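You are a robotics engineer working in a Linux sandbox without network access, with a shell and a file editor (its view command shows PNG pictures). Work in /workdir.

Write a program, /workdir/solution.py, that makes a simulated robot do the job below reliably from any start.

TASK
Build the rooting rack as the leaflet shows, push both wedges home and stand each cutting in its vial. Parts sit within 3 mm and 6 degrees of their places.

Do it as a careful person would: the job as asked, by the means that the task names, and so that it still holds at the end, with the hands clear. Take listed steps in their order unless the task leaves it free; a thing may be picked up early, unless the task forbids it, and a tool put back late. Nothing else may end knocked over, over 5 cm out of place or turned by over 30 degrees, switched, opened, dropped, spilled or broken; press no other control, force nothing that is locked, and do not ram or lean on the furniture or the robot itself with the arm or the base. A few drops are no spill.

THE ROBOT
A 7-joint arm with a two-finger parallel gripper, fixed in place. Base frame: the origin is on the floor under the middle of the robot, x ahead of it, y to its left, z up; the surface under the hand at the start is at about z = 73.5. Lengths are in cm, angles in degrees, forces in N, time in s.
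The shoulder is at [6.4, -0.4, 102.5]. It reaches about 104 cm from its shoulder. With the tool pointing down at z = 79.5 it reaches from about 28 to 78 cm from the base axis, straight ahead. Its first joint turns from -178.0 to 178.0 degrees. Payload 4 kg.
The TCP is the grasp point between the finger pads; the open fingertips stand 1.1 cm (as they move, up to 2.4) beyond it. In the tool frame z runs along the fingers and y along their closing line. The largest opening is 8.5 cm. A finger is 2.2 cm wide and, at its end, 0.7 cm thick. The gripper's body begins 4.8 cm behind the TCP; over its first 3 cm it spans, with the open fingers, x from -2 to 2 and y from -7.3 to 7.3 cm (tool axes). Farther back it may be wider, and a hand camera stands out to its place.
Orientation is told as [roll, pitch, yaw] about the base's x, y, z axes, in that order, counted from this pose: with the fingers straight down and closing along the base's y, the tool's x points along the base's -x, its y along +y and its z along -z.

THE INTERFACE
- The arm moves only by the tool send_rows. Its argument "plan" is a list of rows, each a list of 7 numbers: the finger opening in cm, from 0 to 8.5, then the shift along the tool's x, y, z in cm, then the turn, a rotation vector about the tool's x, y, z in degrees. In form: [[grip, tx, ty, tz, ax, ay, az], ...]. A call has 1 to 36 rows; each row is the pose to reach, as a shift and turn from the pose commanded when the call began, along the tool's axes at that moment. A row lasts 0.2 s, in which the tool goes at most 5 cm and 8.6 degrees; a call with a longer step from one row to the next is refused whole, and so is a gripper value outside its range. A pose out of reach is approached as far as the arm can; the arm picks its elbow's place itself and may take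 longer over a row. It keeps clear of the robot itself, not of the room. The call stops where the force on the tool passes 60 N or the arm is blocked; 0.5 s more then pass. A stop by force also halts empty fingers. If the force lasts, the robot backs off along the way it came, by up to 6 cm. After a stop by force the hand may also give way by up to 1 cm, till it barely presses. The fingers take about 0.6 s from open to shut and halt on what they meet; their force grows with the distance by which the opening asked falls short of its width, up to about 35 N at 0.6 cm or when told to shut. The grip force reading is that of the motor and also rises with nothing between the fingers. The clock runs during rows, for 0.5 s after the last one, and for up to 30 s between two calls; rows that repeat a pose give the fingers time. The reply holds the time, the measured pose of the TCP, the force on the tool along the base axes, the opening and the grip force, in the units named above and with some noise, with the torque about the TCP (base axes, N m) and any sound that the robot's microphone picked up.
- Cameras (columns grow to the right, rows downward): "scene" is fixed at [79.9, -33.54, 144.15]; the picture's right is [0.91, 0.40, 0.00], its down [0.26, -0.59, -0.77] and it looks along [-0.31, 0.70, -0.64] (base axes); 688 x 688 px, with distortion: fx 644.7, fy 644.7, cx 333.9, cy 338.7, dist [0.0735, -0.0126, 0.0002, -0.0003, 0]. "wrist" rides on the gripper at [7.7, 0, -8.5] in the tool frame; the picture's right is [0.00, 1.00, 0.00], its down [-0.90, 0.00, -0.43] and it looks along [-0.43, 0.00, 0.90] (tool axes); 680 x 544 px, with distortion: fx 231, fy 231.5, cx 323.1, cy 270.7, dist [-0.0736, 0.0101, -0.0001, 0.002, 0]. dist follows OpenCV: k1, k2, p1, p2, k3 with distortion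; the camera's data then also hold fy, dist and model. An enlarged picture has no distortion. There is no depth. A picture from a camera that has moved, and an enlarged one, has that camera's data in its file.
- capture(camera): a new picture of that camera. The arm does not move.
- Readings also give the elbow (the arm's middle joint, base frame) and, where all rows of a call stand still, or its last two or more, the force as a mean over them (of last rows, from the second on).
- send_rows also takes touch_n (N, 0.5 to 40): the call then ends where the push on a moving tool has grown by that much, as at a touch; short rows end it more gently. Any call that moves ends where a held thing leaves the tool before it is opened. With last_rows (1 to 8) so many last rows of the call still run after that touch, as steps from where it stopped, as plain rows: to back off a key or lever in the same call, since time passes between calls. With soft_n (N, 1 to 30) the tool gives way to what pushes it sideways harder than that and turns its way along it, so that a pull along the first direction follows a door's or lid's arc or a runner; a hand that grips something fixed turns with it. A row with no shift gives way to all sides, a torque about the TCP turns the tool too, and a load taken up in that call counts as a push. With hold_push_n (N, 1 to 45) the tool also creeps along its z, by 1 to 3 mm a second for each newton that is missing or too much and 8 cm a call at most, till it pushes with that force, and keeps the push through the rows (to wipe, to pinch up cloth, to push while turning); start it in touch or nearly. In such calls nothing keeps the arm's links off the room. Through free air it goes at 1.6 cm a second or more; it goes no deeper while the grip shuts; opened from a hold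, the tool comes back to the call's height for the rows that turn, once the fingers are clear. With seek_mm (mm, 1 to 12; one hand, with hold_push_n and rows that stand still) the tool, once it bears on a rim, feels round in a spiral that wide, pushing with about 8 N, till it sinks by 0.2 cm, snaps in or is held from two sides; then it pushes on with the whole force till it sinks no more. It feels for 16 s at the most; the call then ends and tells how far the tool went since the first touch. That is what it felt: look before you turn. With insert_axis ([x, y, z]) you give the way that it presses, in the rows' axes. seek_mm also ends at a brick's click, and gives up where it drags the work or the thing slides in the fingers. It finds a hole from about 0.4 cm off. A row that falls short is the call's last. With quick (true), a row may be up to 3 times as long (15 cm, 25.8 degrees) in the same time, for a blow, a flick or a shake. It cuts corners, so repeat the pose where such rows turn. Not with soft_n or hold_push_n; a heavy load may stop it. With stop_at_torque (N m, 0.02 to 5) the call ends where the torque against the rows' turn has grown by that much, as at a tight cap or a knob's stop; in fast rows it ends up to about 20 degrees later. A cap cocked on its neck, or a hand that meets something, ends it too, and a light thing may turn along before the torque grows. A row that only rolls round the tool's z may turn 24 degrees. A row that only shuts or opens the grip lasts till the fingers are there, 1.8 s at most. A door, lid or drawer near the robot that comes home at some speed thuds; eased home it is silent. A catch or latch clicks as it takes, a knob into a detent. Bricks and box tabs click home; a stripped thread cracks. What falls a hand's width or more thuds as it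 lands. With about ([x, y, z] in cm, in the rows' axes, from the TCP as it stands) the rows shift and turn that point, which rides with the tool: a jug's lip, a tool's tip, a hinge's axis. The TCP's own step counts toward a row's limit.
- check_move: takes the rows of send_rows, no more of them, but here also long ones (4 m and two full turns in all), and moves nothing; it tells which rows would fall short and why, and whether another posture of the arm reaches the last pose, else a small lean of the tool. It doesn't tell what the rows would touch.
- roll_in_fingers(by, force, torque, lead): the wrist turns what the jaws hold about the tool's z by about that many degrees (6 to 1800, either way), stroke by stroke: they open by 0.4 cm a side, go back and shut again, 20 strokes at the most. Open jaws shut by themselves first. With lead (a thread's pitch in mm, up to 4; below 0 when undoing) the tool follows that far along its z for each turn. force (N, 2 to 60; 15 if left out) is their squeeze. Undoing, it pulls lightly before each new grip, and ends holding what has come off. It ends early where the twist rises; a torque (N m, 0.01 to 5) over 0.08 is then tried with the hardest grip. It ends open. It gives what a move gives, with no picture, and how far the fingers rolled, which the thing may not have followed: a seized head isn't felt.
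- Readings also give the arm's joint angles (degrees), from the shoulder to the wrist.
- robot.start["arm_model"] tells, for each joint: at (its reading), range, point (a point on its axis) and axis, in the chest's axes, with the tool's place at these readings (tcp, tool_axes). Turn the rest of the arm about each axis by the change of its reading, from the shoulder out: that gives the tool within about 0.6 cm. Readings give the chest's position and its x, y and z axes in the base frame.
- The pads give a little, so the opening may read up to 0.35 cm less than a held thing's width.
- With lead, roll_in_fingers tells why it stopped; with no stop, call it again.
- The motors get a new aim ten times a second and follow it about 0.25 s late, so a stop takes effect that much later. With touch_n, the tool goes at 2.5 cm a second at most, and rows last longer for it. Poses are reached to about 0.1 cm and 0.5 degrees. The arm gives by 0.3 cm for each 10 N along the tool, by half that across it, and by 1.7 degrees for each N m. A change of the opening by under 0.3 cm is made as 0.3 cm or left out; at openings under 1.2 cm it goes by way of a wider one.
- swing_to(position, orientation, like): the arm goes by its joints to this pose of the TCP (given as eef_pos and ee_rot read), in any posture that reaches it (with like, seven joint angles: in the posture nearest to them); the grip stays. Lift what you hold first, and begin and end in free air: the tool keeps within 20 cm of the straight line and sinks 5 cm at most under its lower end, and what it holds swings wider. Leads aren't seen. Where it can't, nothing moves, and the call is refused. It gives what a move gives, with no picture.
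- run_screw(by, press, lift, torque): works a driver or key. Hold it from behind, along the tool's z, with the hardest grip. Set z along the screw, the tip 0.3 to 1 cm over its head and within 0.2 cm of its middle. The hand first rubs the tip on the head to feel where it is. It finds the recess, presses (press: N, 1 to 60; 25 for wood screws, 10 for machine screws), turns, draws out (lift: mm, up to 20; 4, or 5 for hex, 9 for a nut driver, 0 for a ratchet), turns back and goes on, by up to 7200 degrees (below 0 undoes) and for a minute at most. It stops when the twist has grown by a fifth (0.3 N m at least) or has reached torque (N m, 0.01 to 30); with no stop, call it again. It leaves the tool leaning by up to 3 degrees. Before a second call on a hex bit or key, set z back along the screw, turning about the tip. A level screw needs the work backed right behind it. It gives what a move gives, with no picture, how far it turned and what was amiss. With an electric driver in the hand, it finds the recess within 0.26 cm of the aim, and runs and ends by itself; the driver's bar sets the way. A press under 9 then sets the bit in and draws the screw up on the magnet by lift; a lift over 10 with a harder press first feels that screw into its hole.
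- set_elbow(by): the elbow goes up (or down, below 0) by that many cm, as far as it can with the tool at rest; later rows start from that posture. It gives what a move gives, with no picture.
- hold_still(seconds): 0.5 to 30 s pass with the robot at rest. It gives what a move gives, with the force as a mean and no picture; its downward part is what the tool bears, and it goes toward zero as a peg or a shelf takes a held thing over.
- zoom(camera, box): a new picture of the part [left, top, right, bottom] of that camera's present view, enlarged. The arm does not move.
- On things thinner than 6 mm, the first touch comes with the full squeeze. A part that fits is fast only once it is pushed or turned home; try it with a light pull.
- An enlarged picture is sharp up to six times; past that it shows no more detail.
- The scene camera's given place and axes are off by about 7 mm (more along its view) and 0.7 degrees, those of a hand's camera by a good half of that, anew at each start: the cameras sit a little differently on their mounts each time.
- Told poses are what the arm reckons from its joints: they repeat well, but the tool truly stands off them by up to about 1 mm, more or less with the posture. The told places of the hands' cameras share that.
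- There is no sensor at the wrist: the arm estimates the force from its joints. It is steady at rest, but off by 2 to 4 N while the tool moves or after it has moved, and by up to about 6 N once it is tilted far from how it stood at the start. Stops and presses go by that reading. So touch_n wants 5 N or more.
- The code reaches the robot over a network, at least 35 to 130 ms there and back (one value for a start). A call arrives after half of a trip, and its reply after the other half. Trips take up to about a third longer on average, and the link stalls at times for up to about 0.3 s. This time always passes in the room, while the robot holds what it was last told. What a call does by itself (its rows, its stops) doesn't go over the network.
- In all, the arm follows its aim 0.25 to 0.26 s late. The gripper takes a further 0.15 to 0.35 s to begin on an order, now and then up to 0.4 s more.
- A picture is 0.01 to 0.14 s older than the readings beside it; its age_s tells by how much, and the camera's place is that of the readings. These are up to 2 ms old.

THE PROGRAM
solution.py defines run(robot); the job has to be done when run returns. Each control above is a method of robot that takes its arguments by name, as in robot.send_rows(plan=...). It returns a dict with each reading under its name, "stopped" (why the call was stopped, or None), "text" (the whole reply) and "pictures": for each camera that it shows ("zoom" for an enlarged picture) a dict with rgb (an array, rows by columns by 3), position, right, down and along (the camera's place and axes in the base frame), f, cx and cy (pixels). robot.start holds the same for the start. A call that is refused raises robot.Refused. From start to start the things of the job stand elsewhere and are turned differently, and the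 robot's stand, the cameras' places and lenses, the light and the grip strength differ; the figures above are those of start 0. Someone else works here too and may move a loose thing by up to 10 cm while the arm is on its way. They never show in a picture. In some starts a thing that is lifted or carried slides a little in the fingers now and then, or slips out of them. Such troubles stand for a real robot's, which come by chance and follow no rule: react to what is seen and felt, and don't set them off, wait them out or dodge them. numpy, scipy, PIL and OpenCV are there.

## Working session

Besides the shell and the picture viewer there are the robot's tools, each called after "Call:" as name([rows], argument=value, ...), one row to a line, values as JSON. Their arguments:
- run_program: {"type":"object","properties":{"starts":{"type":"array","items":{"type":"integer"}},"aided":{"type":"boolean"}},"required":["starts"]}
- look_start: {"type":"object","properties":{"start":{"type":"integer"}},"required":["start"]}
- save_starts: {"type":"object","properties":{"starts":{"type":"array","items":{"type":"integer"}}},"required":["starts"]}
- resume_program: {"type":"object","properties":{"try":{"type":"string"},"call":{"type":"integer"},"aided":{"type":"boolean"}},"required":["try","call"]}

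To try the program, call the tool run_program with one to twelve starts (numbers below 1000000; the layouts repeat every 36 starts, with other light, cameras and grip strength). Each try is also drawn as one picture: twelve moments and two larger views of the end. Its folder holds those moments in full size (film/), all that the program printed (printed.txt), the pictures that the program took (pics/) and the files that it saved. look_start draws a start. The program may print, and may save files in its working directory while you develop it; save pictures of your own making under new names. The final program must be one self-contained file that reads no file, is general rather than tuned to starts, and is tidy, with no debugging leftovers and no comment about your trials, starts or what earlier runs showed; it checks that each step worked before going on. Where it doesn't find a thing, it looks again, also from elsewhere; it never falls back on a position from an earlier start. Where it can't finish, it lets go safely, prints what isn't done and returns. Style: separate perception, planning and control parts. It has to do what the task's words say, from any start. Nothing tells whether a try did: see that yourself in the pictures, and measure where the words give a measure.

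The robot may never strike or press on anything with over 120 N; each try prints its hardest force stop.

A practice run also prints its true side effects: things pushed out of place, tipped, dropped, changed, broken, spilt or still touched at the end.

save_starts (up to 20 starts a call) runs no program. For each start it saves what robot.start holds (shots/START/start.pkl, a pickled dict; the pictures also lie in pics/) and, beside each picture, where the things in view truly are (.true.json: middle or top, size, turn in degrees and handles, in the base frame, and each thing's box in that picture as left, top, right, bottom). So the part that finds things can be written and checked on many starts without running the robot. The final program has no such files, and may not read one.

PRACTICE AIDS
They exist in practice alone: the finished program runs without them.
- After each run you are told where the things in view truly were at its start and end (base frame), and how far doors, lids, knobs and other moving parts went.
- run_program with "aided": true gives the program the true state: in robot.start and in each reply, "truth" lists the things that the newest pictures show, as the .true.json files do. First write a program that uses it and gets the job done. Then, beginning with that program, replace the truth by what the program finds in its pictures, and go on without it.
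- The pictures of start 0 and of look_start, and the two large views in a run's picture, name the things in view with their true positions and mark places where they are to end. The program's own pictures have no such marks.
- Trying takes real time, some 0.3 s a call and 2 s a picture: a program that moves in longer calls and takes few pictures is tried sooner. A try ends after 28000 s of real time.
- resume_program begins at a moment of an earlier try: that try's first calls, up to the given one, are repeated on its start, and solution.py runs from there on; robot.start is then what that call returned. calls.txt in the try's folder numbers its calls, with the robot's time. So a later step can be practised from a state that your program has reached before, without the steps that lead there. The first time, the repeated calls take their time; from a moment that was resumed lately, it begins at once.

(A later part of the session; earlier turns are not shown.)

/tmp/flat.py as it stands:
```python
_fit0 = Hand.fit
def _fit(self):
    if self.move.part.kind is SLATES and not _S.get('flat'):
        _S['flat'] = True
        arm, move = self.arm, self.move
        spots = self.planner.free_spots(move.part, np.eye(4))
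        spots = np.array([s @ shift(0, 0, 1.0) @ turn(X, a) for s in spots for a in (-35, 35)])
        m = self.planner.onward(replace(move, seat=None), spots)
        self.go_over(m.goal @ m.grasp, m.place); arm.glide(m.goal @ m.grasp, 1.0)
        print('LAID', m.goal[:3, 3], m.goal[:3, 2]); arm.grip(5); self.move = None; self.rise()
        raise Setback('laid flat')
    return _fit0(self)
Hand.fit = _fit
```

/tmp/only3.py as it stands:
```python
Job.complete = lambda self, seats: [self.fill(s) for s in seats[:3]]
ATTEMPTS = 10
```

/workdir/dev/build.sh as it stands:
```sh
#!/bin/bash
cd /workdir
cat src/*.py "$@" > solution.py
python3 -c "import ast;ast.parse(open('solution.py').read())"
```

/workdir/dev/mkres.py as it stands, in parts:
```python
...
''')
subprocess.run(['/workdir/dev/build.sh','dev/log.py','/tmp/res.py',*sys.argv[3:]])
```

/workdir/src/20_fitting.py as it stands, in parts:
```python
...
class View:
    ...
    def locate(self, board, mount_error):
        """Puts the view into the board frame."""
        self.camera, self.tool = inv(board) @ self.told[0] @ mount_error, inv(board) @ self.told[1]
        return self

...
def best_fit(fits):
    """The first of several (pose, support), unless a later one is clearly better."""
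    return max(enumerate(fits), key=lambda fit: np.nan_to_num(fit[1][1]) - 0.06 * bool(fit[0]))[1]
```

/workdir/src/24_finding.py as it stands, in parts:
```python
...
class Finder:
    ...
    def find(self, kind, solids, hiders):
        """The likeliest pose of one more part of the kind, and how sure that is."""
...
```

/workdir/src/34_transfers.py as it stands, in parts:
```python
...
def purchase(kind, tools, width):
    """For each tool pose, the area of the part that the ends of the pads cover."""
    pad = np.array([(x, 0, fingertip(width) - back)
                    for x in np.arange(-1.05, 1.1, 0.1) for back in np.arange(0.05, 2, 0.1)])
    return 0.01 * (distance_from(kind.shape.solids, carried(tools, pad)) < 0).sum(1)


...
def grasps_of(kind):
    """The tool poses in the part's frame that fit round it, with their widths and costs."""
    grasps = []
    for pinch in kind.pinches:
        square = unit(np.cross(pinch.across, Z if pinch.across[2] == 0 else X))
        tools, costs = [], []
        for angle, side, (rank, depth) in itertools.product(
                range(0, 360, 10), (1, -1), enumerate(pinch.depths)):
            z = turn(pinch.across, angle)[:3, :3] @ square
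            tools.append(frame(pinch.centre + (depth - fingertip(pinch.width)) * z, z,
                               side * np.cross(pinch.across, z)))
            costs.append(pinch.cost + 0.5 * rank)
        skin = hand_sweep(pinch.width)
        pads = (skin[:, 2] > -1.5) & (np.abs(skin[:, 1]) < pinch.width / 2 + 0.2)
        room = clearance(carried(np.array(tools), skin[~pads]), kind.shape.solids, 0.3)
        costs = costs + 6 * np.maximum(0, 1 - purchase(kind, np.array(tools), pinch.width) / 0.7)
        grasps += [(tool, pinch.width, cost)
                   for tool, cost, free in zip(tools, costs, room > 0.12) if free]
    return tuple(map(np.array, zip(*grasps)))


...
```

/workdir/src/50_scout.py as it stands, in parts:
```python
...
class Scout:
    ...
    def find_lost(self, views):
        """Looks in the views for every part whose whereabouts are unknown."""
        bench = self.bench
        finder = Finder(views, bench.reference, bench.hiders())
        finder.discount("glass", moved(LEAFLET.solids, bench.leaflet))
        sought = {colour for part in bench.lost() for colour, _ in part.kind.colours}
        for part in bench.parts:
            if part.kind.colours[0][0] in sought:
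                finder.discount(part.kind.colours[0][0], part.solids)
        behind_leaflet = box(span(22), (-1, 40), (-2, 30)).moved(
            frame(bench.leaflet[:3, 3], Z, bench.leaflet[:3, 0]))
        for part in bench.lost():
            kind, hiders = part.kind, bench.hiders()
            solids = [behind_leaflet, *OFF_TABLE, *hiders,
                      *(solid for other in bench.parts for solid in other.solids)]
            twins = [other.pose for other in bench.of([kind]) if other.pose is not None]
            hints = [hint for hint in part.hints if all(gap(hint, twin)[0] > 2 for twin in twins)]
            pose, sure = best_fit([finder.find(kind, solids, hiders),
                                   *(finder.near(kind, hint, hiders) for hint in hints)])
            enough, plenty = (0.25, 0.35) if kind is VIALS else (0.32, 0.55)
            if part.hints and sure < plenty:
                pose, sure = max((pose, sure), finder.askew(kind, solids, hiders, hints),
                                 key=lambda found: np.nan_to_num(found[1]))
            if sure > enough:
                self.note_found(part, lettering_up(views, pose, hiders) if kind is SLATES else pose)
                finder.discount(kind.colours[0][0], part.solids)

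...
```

```bash
cd /workdir; cat > /tmp/e6.py <<'E'
import sys; sys.path.insert(0,'/workdir/dev'); from ed import *
sub('34_transfers.py','''        costs = costs + 6 * np.maximum(0, 1 - purchase(kind, np.array(tools), pinch.width) / 0.7)
        grasps += [(tool, pinch.width, cost)
                   for tool, cost, free in zip(tools, costs, room > 0.12) if free]
''','''        area = purchase(kind, np.array(tools), pinch.width)
        costs = costs + 6 * np.maximum(0, 1 - area / 0.7)
        grasps += [(tools[k], pinch.width, costs[k])
                   for k in np.flatnonzero((room > 0.12) & (area > 0))]
''')
cut('50_scout.py','''            pose, sure = best_fit([finder.find(kind, solids, hiders),''','''            if sure > enough:''','''            pose, sure = finder.locate(kind, solids, hiders, hints, may_have_fallen=bool(part.hints))
''')
E
sed -n '/def find_lost/,/def review/p' src/50_scout.py
```

```text
    def find_lost(self, views):
        """Looks in the views for every part whose whereabouts are unknown."""
        bench = self.bench
        finder = Finder(views, bench.reference, bench.hiders())
        finder.discount("glass", moved(LEAFLET.solids, bench.leaflet))
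        sought = {colour for part in bench.lost() for colour, _ in part.kind.colours}
        for part in bench.parts:
            if part.kind.colours[0][0] in sought:
                finder.discount(part.kind.colours[0][0], part.solids)
        behind_leaflet = box(span(22), (-1, 40), (-2, 30)).moved(
            frame(bench.leaflet[:3, 3], Z, bench.leaflet[:3, 0]))
        for part in bench.lost():
            kind, hiders = part.kind, bench.hiders()
            solids = [behind_leaflet, *OFF_TABLE, *hiders,
                      *(solid for other in bench.parts for solid in other.solids)]
            twins = [other.pose for other in bench.of([kind]) if other.pose is not None]
            hints = [hint for hint in part.hints if all(gap(hint, twin)[0] > 2 for twin in twins)]
            pose, sure = best_fit([finder.find(kind, solids, hiders),
                                   *(finder.near(kind, hint, hiders) for hint in hints)])
            enough, plenty = (0.25, 0.35) if kind is VIALS else (0.32, 0.55)
            if part.hints and sure < plenty:
                pose, sure = max((pose, sure), finder.askew(kind, solids, hiders, hints),
                                 key=lambda found: np.nan_to_num(found[1]))
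            if sure > enough:
                self.note_found(part, lettering_up(views, pose, hiders) if kind is SLATES else pose)
                finder.discount(kind.colours[0][0], part.solids)

    def note_found(self, part, pose):
        """A part that turns up just where it was keeps what is known about it."""
        for way in [pose, pose @ END_FOR_END] if part.kind is VIALS else [pose]:
            if part.hints and gap(way, part.hints[0])[0] < 0.6:
                part.pose = way
                return self.elusive.add(part)
        part.pose, part.evidence = pose, 0.02 if pose[2, 2] < 0.95 else 1.0

    def review(self, views, parts):
```

```bash
cd /workdir; sed -i "/^cut('50_scout.py'/,\$d" /tmp/e6.py; cat /tmp/e6.py | tail -5; python3 /tmp/e6.py; python3 dev/mkres.py 066_start1987 98 /tmp/only3.py /tmp/flat.py
```

```text
''','''        area = purchase(kind, np.array(tools), pinch.width)
        costs = costs + 6 * np.maximum(0, 1 - area / 0.7)
        grasps += [(tools[k], pinch.width, costs[k])
                   for k in np.flatnonzero((room > 0.12) & (area > 0))]
''')
```

Call:
resume_program(try="066_start1987", call=98, aided=true)

```text
start 1987: the program ran to its end; ended at 730 s after 302 calls; force stops 0; side effects: none; picture: runs/071_start1987/film.png
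truly, at the start (base frame, cm): side cheek middle [34.4, 57.0, 79.6], turned -45.0 degrees; locking wedge middle [14.0, 62.7, 75.4], turned -37.0 degrees; side cheek middle [66.2, 25.2, 79.6], turned -45.0 degrees; locking wedge middle [48.1, 11.3, 75.4], turned -125.0 degrees; top rail middle [36.9, 27.7, 76.1], turned -45.0 degrees; rooting vial middle [13.1, 45.9, 79.9], turned 113.0 degrees; tradescantia cutting middle [71.4, 18.6, 75.8], turned 54.0 degrees; rooting vial middle [9.7, 56.1, 79.9], turned -104.0 degrees; pothos cutting middle [73.0, 5.4, 75.8], turned -29.0 degrees; rooting vial middle [27.8, 45.0, 79.9], turned -6.0 degrees; coleus cutting middle [59.2, 13.4, 75.8], turned -139.0 degrees; rooting vial middle [31.5, 69.0, 79.9], turned -33.0 degrees; philodendron cutting middle [57.2, 3.8, 75.8], turned 14.0 degrees; slate sign middle [27.3, 65.5, 76.8], turned -45.0 degrees; work board middle [44.1, 34.9, 76.6], turned -45.0 degrees; rooting rack base middle [49.2, 40.1, 75.4], turned -45.0 degrees
truly, at the end (base frame, cm): side cheek middle [39.5, 49.8, 80.2], turned -45.0 degrees; locking wedge middle [14.0, 62.7, 75.4], turned -37.0 degrees; side cheek middle [59.0, 30.3, 80.2], turned -45.0 degrees; locking wedge middle [48.1, 11.3, 75.4], turned -125.0 degrees; top rail middle [36.9, 27.7, 76.1], turned -45.0 degrees; rooting vial middle [13.1, 45.9, 79.9], turned 113.0 degrees; tradescantia cutting middle [71.4, 18.6, 75.8], turned 54.0 degrees; rooting vial middle [9.7, 56.1, 79.9], turned -104.0 degrees; pothos cutting middle [73.0, 5.4, 75.8], turned -29.0 degrees; rooting vial middle [27.8, 45.0, 79.9], turned -6.0 degrees; coleus cutting middle [59.2, 13.4, 75.8], turned -139.0 degrees; rooting vial middle [31.5, 69.0, 79.9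], turned -33.0 degrees; philodendron cutting middle [57.0, 4.2, 75.8], turned 22.0 degrees; slate sign middle [18.9, -6.5, 4.8], turned -9.0 degrees; work board middle [44.1, 34.9, 76.6], turned -45.0 degrees; rooting rack base middle [49.3, 40.1, 75.4], turned -45.0 degrees
LAID [-30.  -4.   1.] [0.29 0.5  0.82]
slate: laid flat
slate: the slate is not where it was
Giving up: the slate could not be fitted.
Not done: slate, top rail, left wedge, right wedge, vial 1, vial 2, vial 3, vial 4, purple cutting, green cutting, red cutting, yellow cutting
calls 400 real 647 t 729.7
```

```bash
cd /workdir; grep -vE "share|fit (follow|at_rack)" runs/071_start1987/log.txt | sed -n '/LAID/,$p' | grep -vE " g 8\.5| g 8\.4" | cut -c1-175 | head -60
```

```text
#113 PRINT LAID [-30.  -4.   1.] [0.29 0.5  0.82]
#114   send_ n2  t165 [-26.52  -3.28   4.42] F [0.1 0.9 1.7] g 5.02 0.0 
#115   send_ n4  t166 [-26.49  -3.26  16.25] F [-0.6  1.2 -0.7] g 5.02 0.1 
#115 PRINT slate: laid flat
#116   send_ n1  t167 [-26.53  -3.26  16.24] F [-0.5  1.3 -0.4] g 5.02 0.0 
#116 STEP slate real 129
#138  found slate (array([-27.98,  -1.23,   0.25]), array([-0.56, -0.83,  0.  ])) 0.67
#138  fit near SLATE [121, 123, 125, 127] [ 0.35 -0.07 -0.27  2.04  3.12  0.25] s0.56 at [-33.15   2.45   0.13]
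#138 PLAN nudge slate [-30.23  -4.53   0.25] [-3.79  0.28  0.  ]
#139   send_ n2  t215 [-24.25  -6.94  23.01] F [ 3.3  0.9 -1.7] g 0.0 26.0 
#140   swing n0  t224 [-22.95  -3.36  14.86] F [ 2.4  0.4 -0.4] g 0.0 26.3 
#142  fit confirm SLATE [141, 142] [-0.04 -0.02  0.   -0.   -0.    0.  ] s0.72 at [-30.24  -4.57   0.25]
#142  fit confirm SLATE [141, 142] [-0.04 -0.02  0.    0.   -0.    0.  ] s0.72 at [-30.24  -4.57   0.25]
#142  fit confirm SLATE [141, 142] [-0.04 -0.02  0.    0.   -0.    0.  ] s0.72 at [-30.24  -4.57   0.25]
#143   send_ n5 {'touch_n': 8.0} t229 [-22.92  -3.36   5.14] F [0.2 0.8 1.7] g 0.0 26.1 
#145  fit confirm SLATE [144, 145] [-0.02 -0.02 -0.   -0.    0.   -0.04] s0.60 at [-30.23  -4.59   0.25]
#145  fit confirm SLATE [144, 145] [-0.02 -0.02 -0.   -0.    0.   -0.04] s0.60 at [-30.23  -4.59   0.25]
#145  fit confirm SLATE [144, 145] [-0.02 -0.02  0.    0.    0.   -0.03] s0.59 at [-30.23  -4.59   0.25]
#146   send_ n2 {'touch_n': 8.0} t231 [-22.87  -3.41   2.67] F [1.2 0.2 1.1] g 0.0 25.6 
#147   send_ n13 {'touch_n': 6} t234 [-25.16  -3.09   2.66] F [ 2.5  1.8 -1.2] g 0.0 25.9 stopped in row 11: the force on the tool changed by as much as was ask
#148   send_ n1  t234 [-25.04  -3.19   2.64] F [ 0.1  3.1 -0.8] g 0.0 26.4 
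#149   send_ n5  t236 [-24.98  -3.24  14.96] F [ 2.1  1.6 -1.6] g 0.0 26.0 
#149 STEP slate real 188
#171  found slate (array([-31.33,  -4.6 ,   0.25]), array([0.63, 0.77, 0.  ])) 0.71
#171  fit near SLATE [153, 156, 158, 160] [-0.21  0.08  1.28 -1.52  5.06  1.26] s0.63 at [-33.18  -3.1    0.17]
#171 PLAN nudge slate [-31.33  -4.6    0.25] [-2.27  0.37  0.  ]
#172   send_ n2  t285 [-21.74 -11.96  23.96] F [-0.   0.3 -0.9] g 0.0 28.5 
#173   swing n0  t290 [-24.32  -3.94  14.89] F [ 1.7  0.4 -1.4] g 0.0 29.0 
#175  fit confirm SLATE [174, 175] [-0.03 -0.01  0.   -0.   -0.   -0.06] s0.68 at [-31.34  -4.63   0.25]
#175  fit confirm SLATE [174, 175] [-0.03 -0.01  0.   -0.   -0.   -0.06] s0.68 at [-31.34  -4.63   0.25]
#175  fit confirm SLATE [174, 175] [-0.03 -0.01  0.    0.   -0.   -0.06] s0.69 at [-31.34  -4.63   0.25]
#176   send_ n5 {'touch_n': 8.0} t295 [-24.41  -3.98   5.17] F [1.1 1.1 0.1] g 0.0 29.0 
#178  fit confirm SLATE [177, 178] [-0.02 -0.    0.    0.   -0.    0.03] s0.72 at [-31.35  -4.65   0.25]
#178  fit confirm SLATE [177, 178] [-0.02 -0.    0.    0.    0.    0.03] s0.72 at [-31.35  -4.65   0.25]
#178  fit confirm SLATE [177, 178] [-0.02 -0.    0.   -0.    0.    0.03] s0.72 at [-31.34  -4.65   0.25]
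#179   send_ n2 {'touch_n': 8.0} t297 [-24.37  -4.     2.69] F [1.5 1.1 0.1] g 0.0 29.0 
#180   send_ n8 {'touch_n': 6} t298 [-24.79  -3.91   2.67] F [0.8 0.4 0.7] g 0.0 29.3 stopped in row 4: the force on the tool changed by as much as was aske
#181   send_ n1  t299 [-24.53  -3.97   2.69] F [0.1 0.6 0.1] g 0.0 29.3 
#182   send_ n5  t301 [-24.46  -4.04  14.9 ] F [ 1.3  1.1 -1.7] g 0.0 28.9 
#182 STEP slate real 242
#202  found slate (array([-29.23,  -1.33,   0.25]), array([-0.59, -0.81,  0.  ])) 0.67
#202  fit near SLATE [185, 187, 189, 192] [ 1.44  0.01  0.87 -2.43 -2.83 -0.62] s0.80 at [-31.64  -4.53   0.24]
#202 PLAN nudge slate [-31.64  -4.53   0.24] [-10.24   1.13   0.  ]
#203   send_ n2  t348 [21.85 -8.68 22.  ] F [ 1.8 -0.2 -0.6] g 0.0 29.2 
#204   swing n0  t350 [-0.39 -1.28 18.44] F [ 1.8  1.1 -1.4] g 0.0 28.9 
#205   swing n0  t352 [-24.39  -3.55  14.95] F [2.6 0.2 0.3] g 0.0 28.6 
#207  fit confirm SLATE [206, 207] [ 0.08 -0.09 -0.    0.   -0.   -0.03] s0.59 at [-31.52  -4.52   0.24]
#207  fit confirm SLATE [206, 207] [ 0.08 -0.09 -0.    0.   -0.   -0.03] s0.59 at [-31.52  -4.52   0.24]
#207  fit confirm SLATE [206, 207] [ 0.08 -0.09 -0.    0.   -0.   -0.04] s0.59 at [-31.52  -4.52   0.24]
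#208   send_ n5 {'touch_n': 8.0} t357 [-24.15  -3.63   5.25] F [0.9 0.9 0.7] g 0.0 29.0 
#210  fit confirm SLATE [209, 210] [-0.11  0.05 -0.    0.   -0.    0.14] s0.49 at [-31.62  -4.58   0.24]
#210  fit confirm SLATE [209, 210] [-0.11  0.05  0.   -0.    0.    0.14] s0.49 at [-31.62  -4.58   0.24]
#210  fit confirm SLATE [209, 210] [-0.11  0.05  0.    0.   -0.    0.15] s0.49 at [-31.62  -4.58   0.24]
#211   send_ n2 {'touch_n': 8.0} t359 [-24.23  -3.6    2.72] F [1.9 0.8 0.9] g 0.0 28.9 
#212   send_ n29 {'touch_n': 6} t360 [-25.49  -3.46   2.97] F [ 1.1 -0.4  2. ] g 0.0 29.0 stopped in row 5: the force on the tool changed by as much as was aske
#213   send_ n1  t361 [-25.23  -3.5    2.96] F [-1.1  0.1  3. ] g 0.0 29.0 
#214   send_ n4  t363 [-25.04  -3.53  14.62] F [1.4 0.  0. ] g 0.0 29.1 
#214 STEP slate real 298
#235  found slate (array([-28.99,  -1.34,   0.25]), array([-0.58, -0.81,  0.  ])) 0.68
#235  fit near SLATE [217, 219, 222, 224] [-0.09  0.37  1.11 -0.54 -9.08  1.48] s0.15 at [-41.    -2.5   -0.17]
```

```bash
cd /workdir; grep -vE "share|fit (follow|at_rack|confirm)" runs/071_start1987/log.txt | sed -n '/^#235/,$p' | grep -vE " g 8\.5| g 8\.4" | cut -c1-175 | head -64
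```

```text
#235  found slate (array([-28.99,  -1.34,   0.25]), array([-0.58, -0.81,  0.  ])) 0.68
#235  fit near SLATE [217, 219, 222, 224] [-0.09  0.37  1.11 -0.54 -9.08  1.48] s0.15 at [-41.    -2.5   -0.17]
#235 PLAN nudge slate [-31.32  -4.59   0.25] [-2.29  0.22  0.  ]
#236   send_ n2  t406 [-24.96  -9.35  23.04] F [1.6 0.1 0.1] g 0.0 28.6 
#237   swing n0  t416 [-23.94  -3.53  14.9 ] F [0.5 0.1 0.2] g 0.0 28.0 
#240   send_ n5 {'touch_n': 8.0} t420 [-24.    -3.61   5.13] F [ 0.4  0.2 -0.1] g 0.0 28.2 
#243   send_ n2 {'touch_n': 8.0} t422 [-24.02  -3.56   2.67] F [1.3 0.  1.8] g 0.0 28.3 
#244   send_ n8 {'touch_n': 6} t424 [-25.15  -3.41   2.94] F [ 0.4 -1.   2.8] g 0.0 28.4 stopped in row 6: the force on the tool changed by as much as was aske
#245   send_ n1  t424 [-24.86  -3.51   2.96] F [-1.3  0.2  4.3] g 0.0 28.7 
#246   send_ n4  t426 [-24.66  -3.51  14.58] F [-0.6  0.8 -1. ] g 0.0 28.8 
#246 STEP slate real 355
#267  found slate (array([-31.13,  -4.7 ,   0.25]), array([0.6, 0.8, 0. ])) 0.71
#267  fit near SLATE [250, 252, 254, 256] [-0.15  0.02  1.06 -1.07  1.1   0.04] s0.63 at [-32.81  -3.44   0.23]
#267 PLAN nudge slate [-31.13  -4.7    0.25] [-2.28  0.27  0.  ]
#268   send_ n2  t473 [-19.51 -10.72  23.94] F [ 0.4  0.9 -0.5] g 0.0 29.3 
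#269   swing n0  t477 [-24.17  -3.72  14.92] F [ 0.4 -0.4  0.7] g 0.0 28.6 
#272   send_ n5 {'touch_n': 8.0} t482 [-24.18  -3.88   5.15] F [1.3 2.4 1.2] g 0.0 29.2 
#275   send_ n2 {'touch_n': 8.0} t484 [-24.21  -3.88   2.65] F [-0.1 -0.   1.3] g 0.0 29.3 
#276   send_ n8 {'touch_n': 6} t485 [-25.08  -3.69   2.66] F [1.3 0.6 0.2] g 0.0 28.6 stopped in row 5: the force on the tool changed by as much as was aske
#277   send_ n1  t486 [-24.73  -3.72   2.66] F [-0.6  0.6 -0.1] g 0.0 28.7 
#278   send_ n5  t488 [-24.7   -3.85  14.91] F [ 1.1  0.1 -1.9] g 0.0 29.2 
#278 STEP slate real 407
#297  found slate (array([-29.7 ,  -1.14,   0.25]), array([-0.55, -0.83,  0.  ])) 0.69
#297  fit near SLATE [281, 283, 285, 287] [ 0.95  0.07  0.72 -1.32 -3.15  0.73] s0.81 at [-31.93  -4.46   0.18]
#297 PLAN nudge slate [-31.93  -4.46   0.18] [-10.28   0.64   0.  ]
#298   send_ n2  t533 [19.41 -8.07 21.98] F [-0.   0.8 -0.6] g 0.0 25.8 
#299   swing n0  t536 [-24.65  -3.18  14.85] F [ 2.1  0.6 -0.7] g 0.0 26.1 
#302   send_ n5 {'touch_n': 8.0} t541 [-24.6   -3.25   5.09] F [ 0.  -0.3  1.5] g 0.0 26.5 
#305   send_ n2 {'touch_n': 8.0} t543 [-24.61  -3.22   2.62] F [ 0.6 -0.1  0.1] g 0.0 26.0 
#306   send_ n29 {'touch_n': 6} t549 [-33.19  -2.75   2.64] F [ 2.   0.3 -0.6] g 0.0 26.8 
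#307   send_ n6 {'touch_n': 6} t551 [-34.89  -2.54   2.66] F [ 2.4 -0.8 -0.3] g 0.0 25.8 
#308   send_ n1  t551 [-34.59  -2.57   2.68] F [-0.4  0.4  1. ] g 0.0 26.0 
#309   send_ n5  t553 [-34.63  -2.62  14.92] F [ 0.6  0.3 -0.7] g 0.0 26.5 
#309 STEP slate real 476
#330  found slate (array([-40.91,  -3.01,   0.25]), array([0.24, 0.97, 0.  ])) 0.73
#330  fit near SLATE [313, 315, 317, 319] [  0.27  -0.03   0.86   5.63 -11.89  -0.21] s0.48 at [-41.21  -3.27   0.19]
#330 PLAN nudge slate [-40.91  -3.01   0.25] [-2.23  0.55  0.  ]
#331   send_ n2  t600 [-23.54 -11.54  22.98] F [ 0.6  0.5 -0.5] g 0.0 26.4 
#332   swing n0  t608 [-34.75  -2.45  14.85] F [-0.2 -0.5 -0.4] g 0.0 26.7 
#335   send_ n5 {'touch_n': 8.0} t613 [-34.8   -2.41   5.14] F [1.5 1.5 0.1] g 0.0 26.3 
#338   send_ n2 {'touch_n': 8.0} t614 [-34.76  -2.51   2.66] F [ 1.3  0.4 -0.5] g 0.0 25.7 
#339   send_ n8 {'touch_n': 6} t617 [-37.    -1.95   2.6 ] F [ 1.9  0.8 -0.2] g 0.0 26.3 
#340   send_ n1  t617 [-36.73  -2.03   2.62] F [ 0.1  1.3 -0.2] g 0.0 26.3 
#341   send_ n5  t619 [-36.64  -2.06  14.97] F [ 1.4  2.  -1.4] g 0.0 26.2 
#341 STEP slate real 537
#363  found slate (array([-42.89,  -2.49,   0.25]), array([0.24, 0.97, 0.  ])) 0.72
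#363  fit near SLATE [345, 347, 349, 351] [-0.02 -0.03  0.03  0.42 -0.18  0.19] s0.84 at [-42.87  -2.5    0.28]
#363 PLAN slate ('slate', array([-42.87,  -2.5 ,   0.28]), '>', array([ 41.73, -19.  ,   4.5 ]), False, np.float64(4.0), 30, 60, np.float64(13.0))
#364   send_ n2  t675 [-19.11  -8.13  24.01] F [ 0.5 -0.2  0.3] g 5.21 0.1 
#365   swing n0  t677 [-40.95  -0.91  14.77] F [ 0.4  0.1 -1. ] g 5.21 0.0 
#368   send_ n5 {'touch_n': 8.0} t681 [-40.93  -0.92   5.2 ] F [0.4 1.4 1. ] g 5.21 0.1 
#371   send_ n2 {'touch_n': 8.0} t683 [-41.03  -0.96   2.79] F [-1.1  0.6  0.9] g 5.21 0.1 
#372   send_ n2  t684 [-41.02  -0.96   2.8 ] F [-1.   0.6  1.1] g 3.99 31.5 
#373   send_ n4  t686 [-41.02  -0.93   4.32] F [-0.2  1.8 -1.7] g 3.99 31.9 
#374   send_ n4  t687 [-41.05  -1.01  15.25] F [-0.1  2.3 -0.7] g 3.99 31.1 
#375   send_ n1  t688 [-40.95  -0.93  19.26] F [-0.8  0.8 -0.4] g 3.99 31.1 
#376   swing n0  t691 [ 5.31  5.22 19.13] F [-0.5  1.1 -1.6] g 3.99 31.3 
#377   swing n0  t694 [ 33.37 -14.82  24.13] F [ 2.1  1.8 -1.9] g 3.99 31.6 
#378   swing n0  t697 [ 38.71 -20.15  18.54] F [ 2.3  2.7 -2. ] g 3.99 31.9 
#382  held SLATE [379, 380, 382] [-0.08  0.01  0.14  0.01  0.12  0.16] s0.67 at [ 41.73 -18.93  16.96]
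#383   send_ n6 {'touch_n': 8.0} t703 [ 38.75 -20.25   8.08] F [ 2.5  2.1 -1.3] g 3.99 31.2 
#384   send_ n11 {'touch_n': 6} t706 [ 38.71 -20.22   6.08] F [ 2.8  1.9 -0.3] g 3.99 31.2 
#385   send_ n2  t707 [ 38.71 -20.22   6.1 ] F [ 1.8  2.3 -0.2] g 5.17 0.2 
#386   send_ n3  t708 [ 37.45 -22.46   7.65] F [ 1.9  3.2 -1. ] g 5.17 0.0  heard: thud
```

```bash
cd /workdir; ls runs | sed 's/.*start//' | sort -n | uniq | awk '{c[$1%36]++} END{for(k=0;k<36;k++) printf "%d:%d ",k,c[k]}'; echo; ls runs | sed 's/.*start//' | sort -n | tail -1; cp -r src src_072; dev/build.sh dev/log.py; df -h /workdir | tail -1; ls dev
```

```text
0:3 1:4 2:4 3:4 4:4 5:3 6:5 7:5 8:4 9:3 10:4 11:3 12:3 13:4 14:2 15:2 16:2 17:3 18:3 19:3 20:3 21:3 22:3 23:2 24:1 25:3 26:0 27:0 28:0 29:0 30:0 31:0 32:0 33:0 34:0 35:0 
2065
/dev/vda        252G   27G   55G  34% /
brief.sh
build.sh
cal10.pkl
common.py
drops.py
ed.py
g4.py
gf.py
gs.py
hj.py
hs.py
lg
log.py
m1.py
m2.py
m3.py
meas.py
mkres.py
mont.py
mv.py
pic.py
py
rs.py
sh.py
show.py
show2.py
showlog.py
srch.py
st.py
stops.py
t1.py
t_any.py
t_b.py
t_board.py
t_cal.py
t_cork.py
t_cs.py
t_dbg.py
t_find.py
t_fl.py
t_h.py
t_h0.py
t_h2.py
t_j.py
t_lf.py
t_mem.py
t_mem2.py
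t_mv.py
t_plan.py
t_plan2.py
t_rack.py
t_rand.py
t_rv.py
t_s.py
t_sc.py
t_sl.py
t_sm.py
t_stray.py
t_top.py
t_tour.py
t_v.py
t_v2.py
t_v3.py
t_vh.py
t_w.py
t_w2.py
t_wd.py
t_wd2.py
t_wh.py
t_x.py
t_y.py
tab.py
wf.py
x1.py
```

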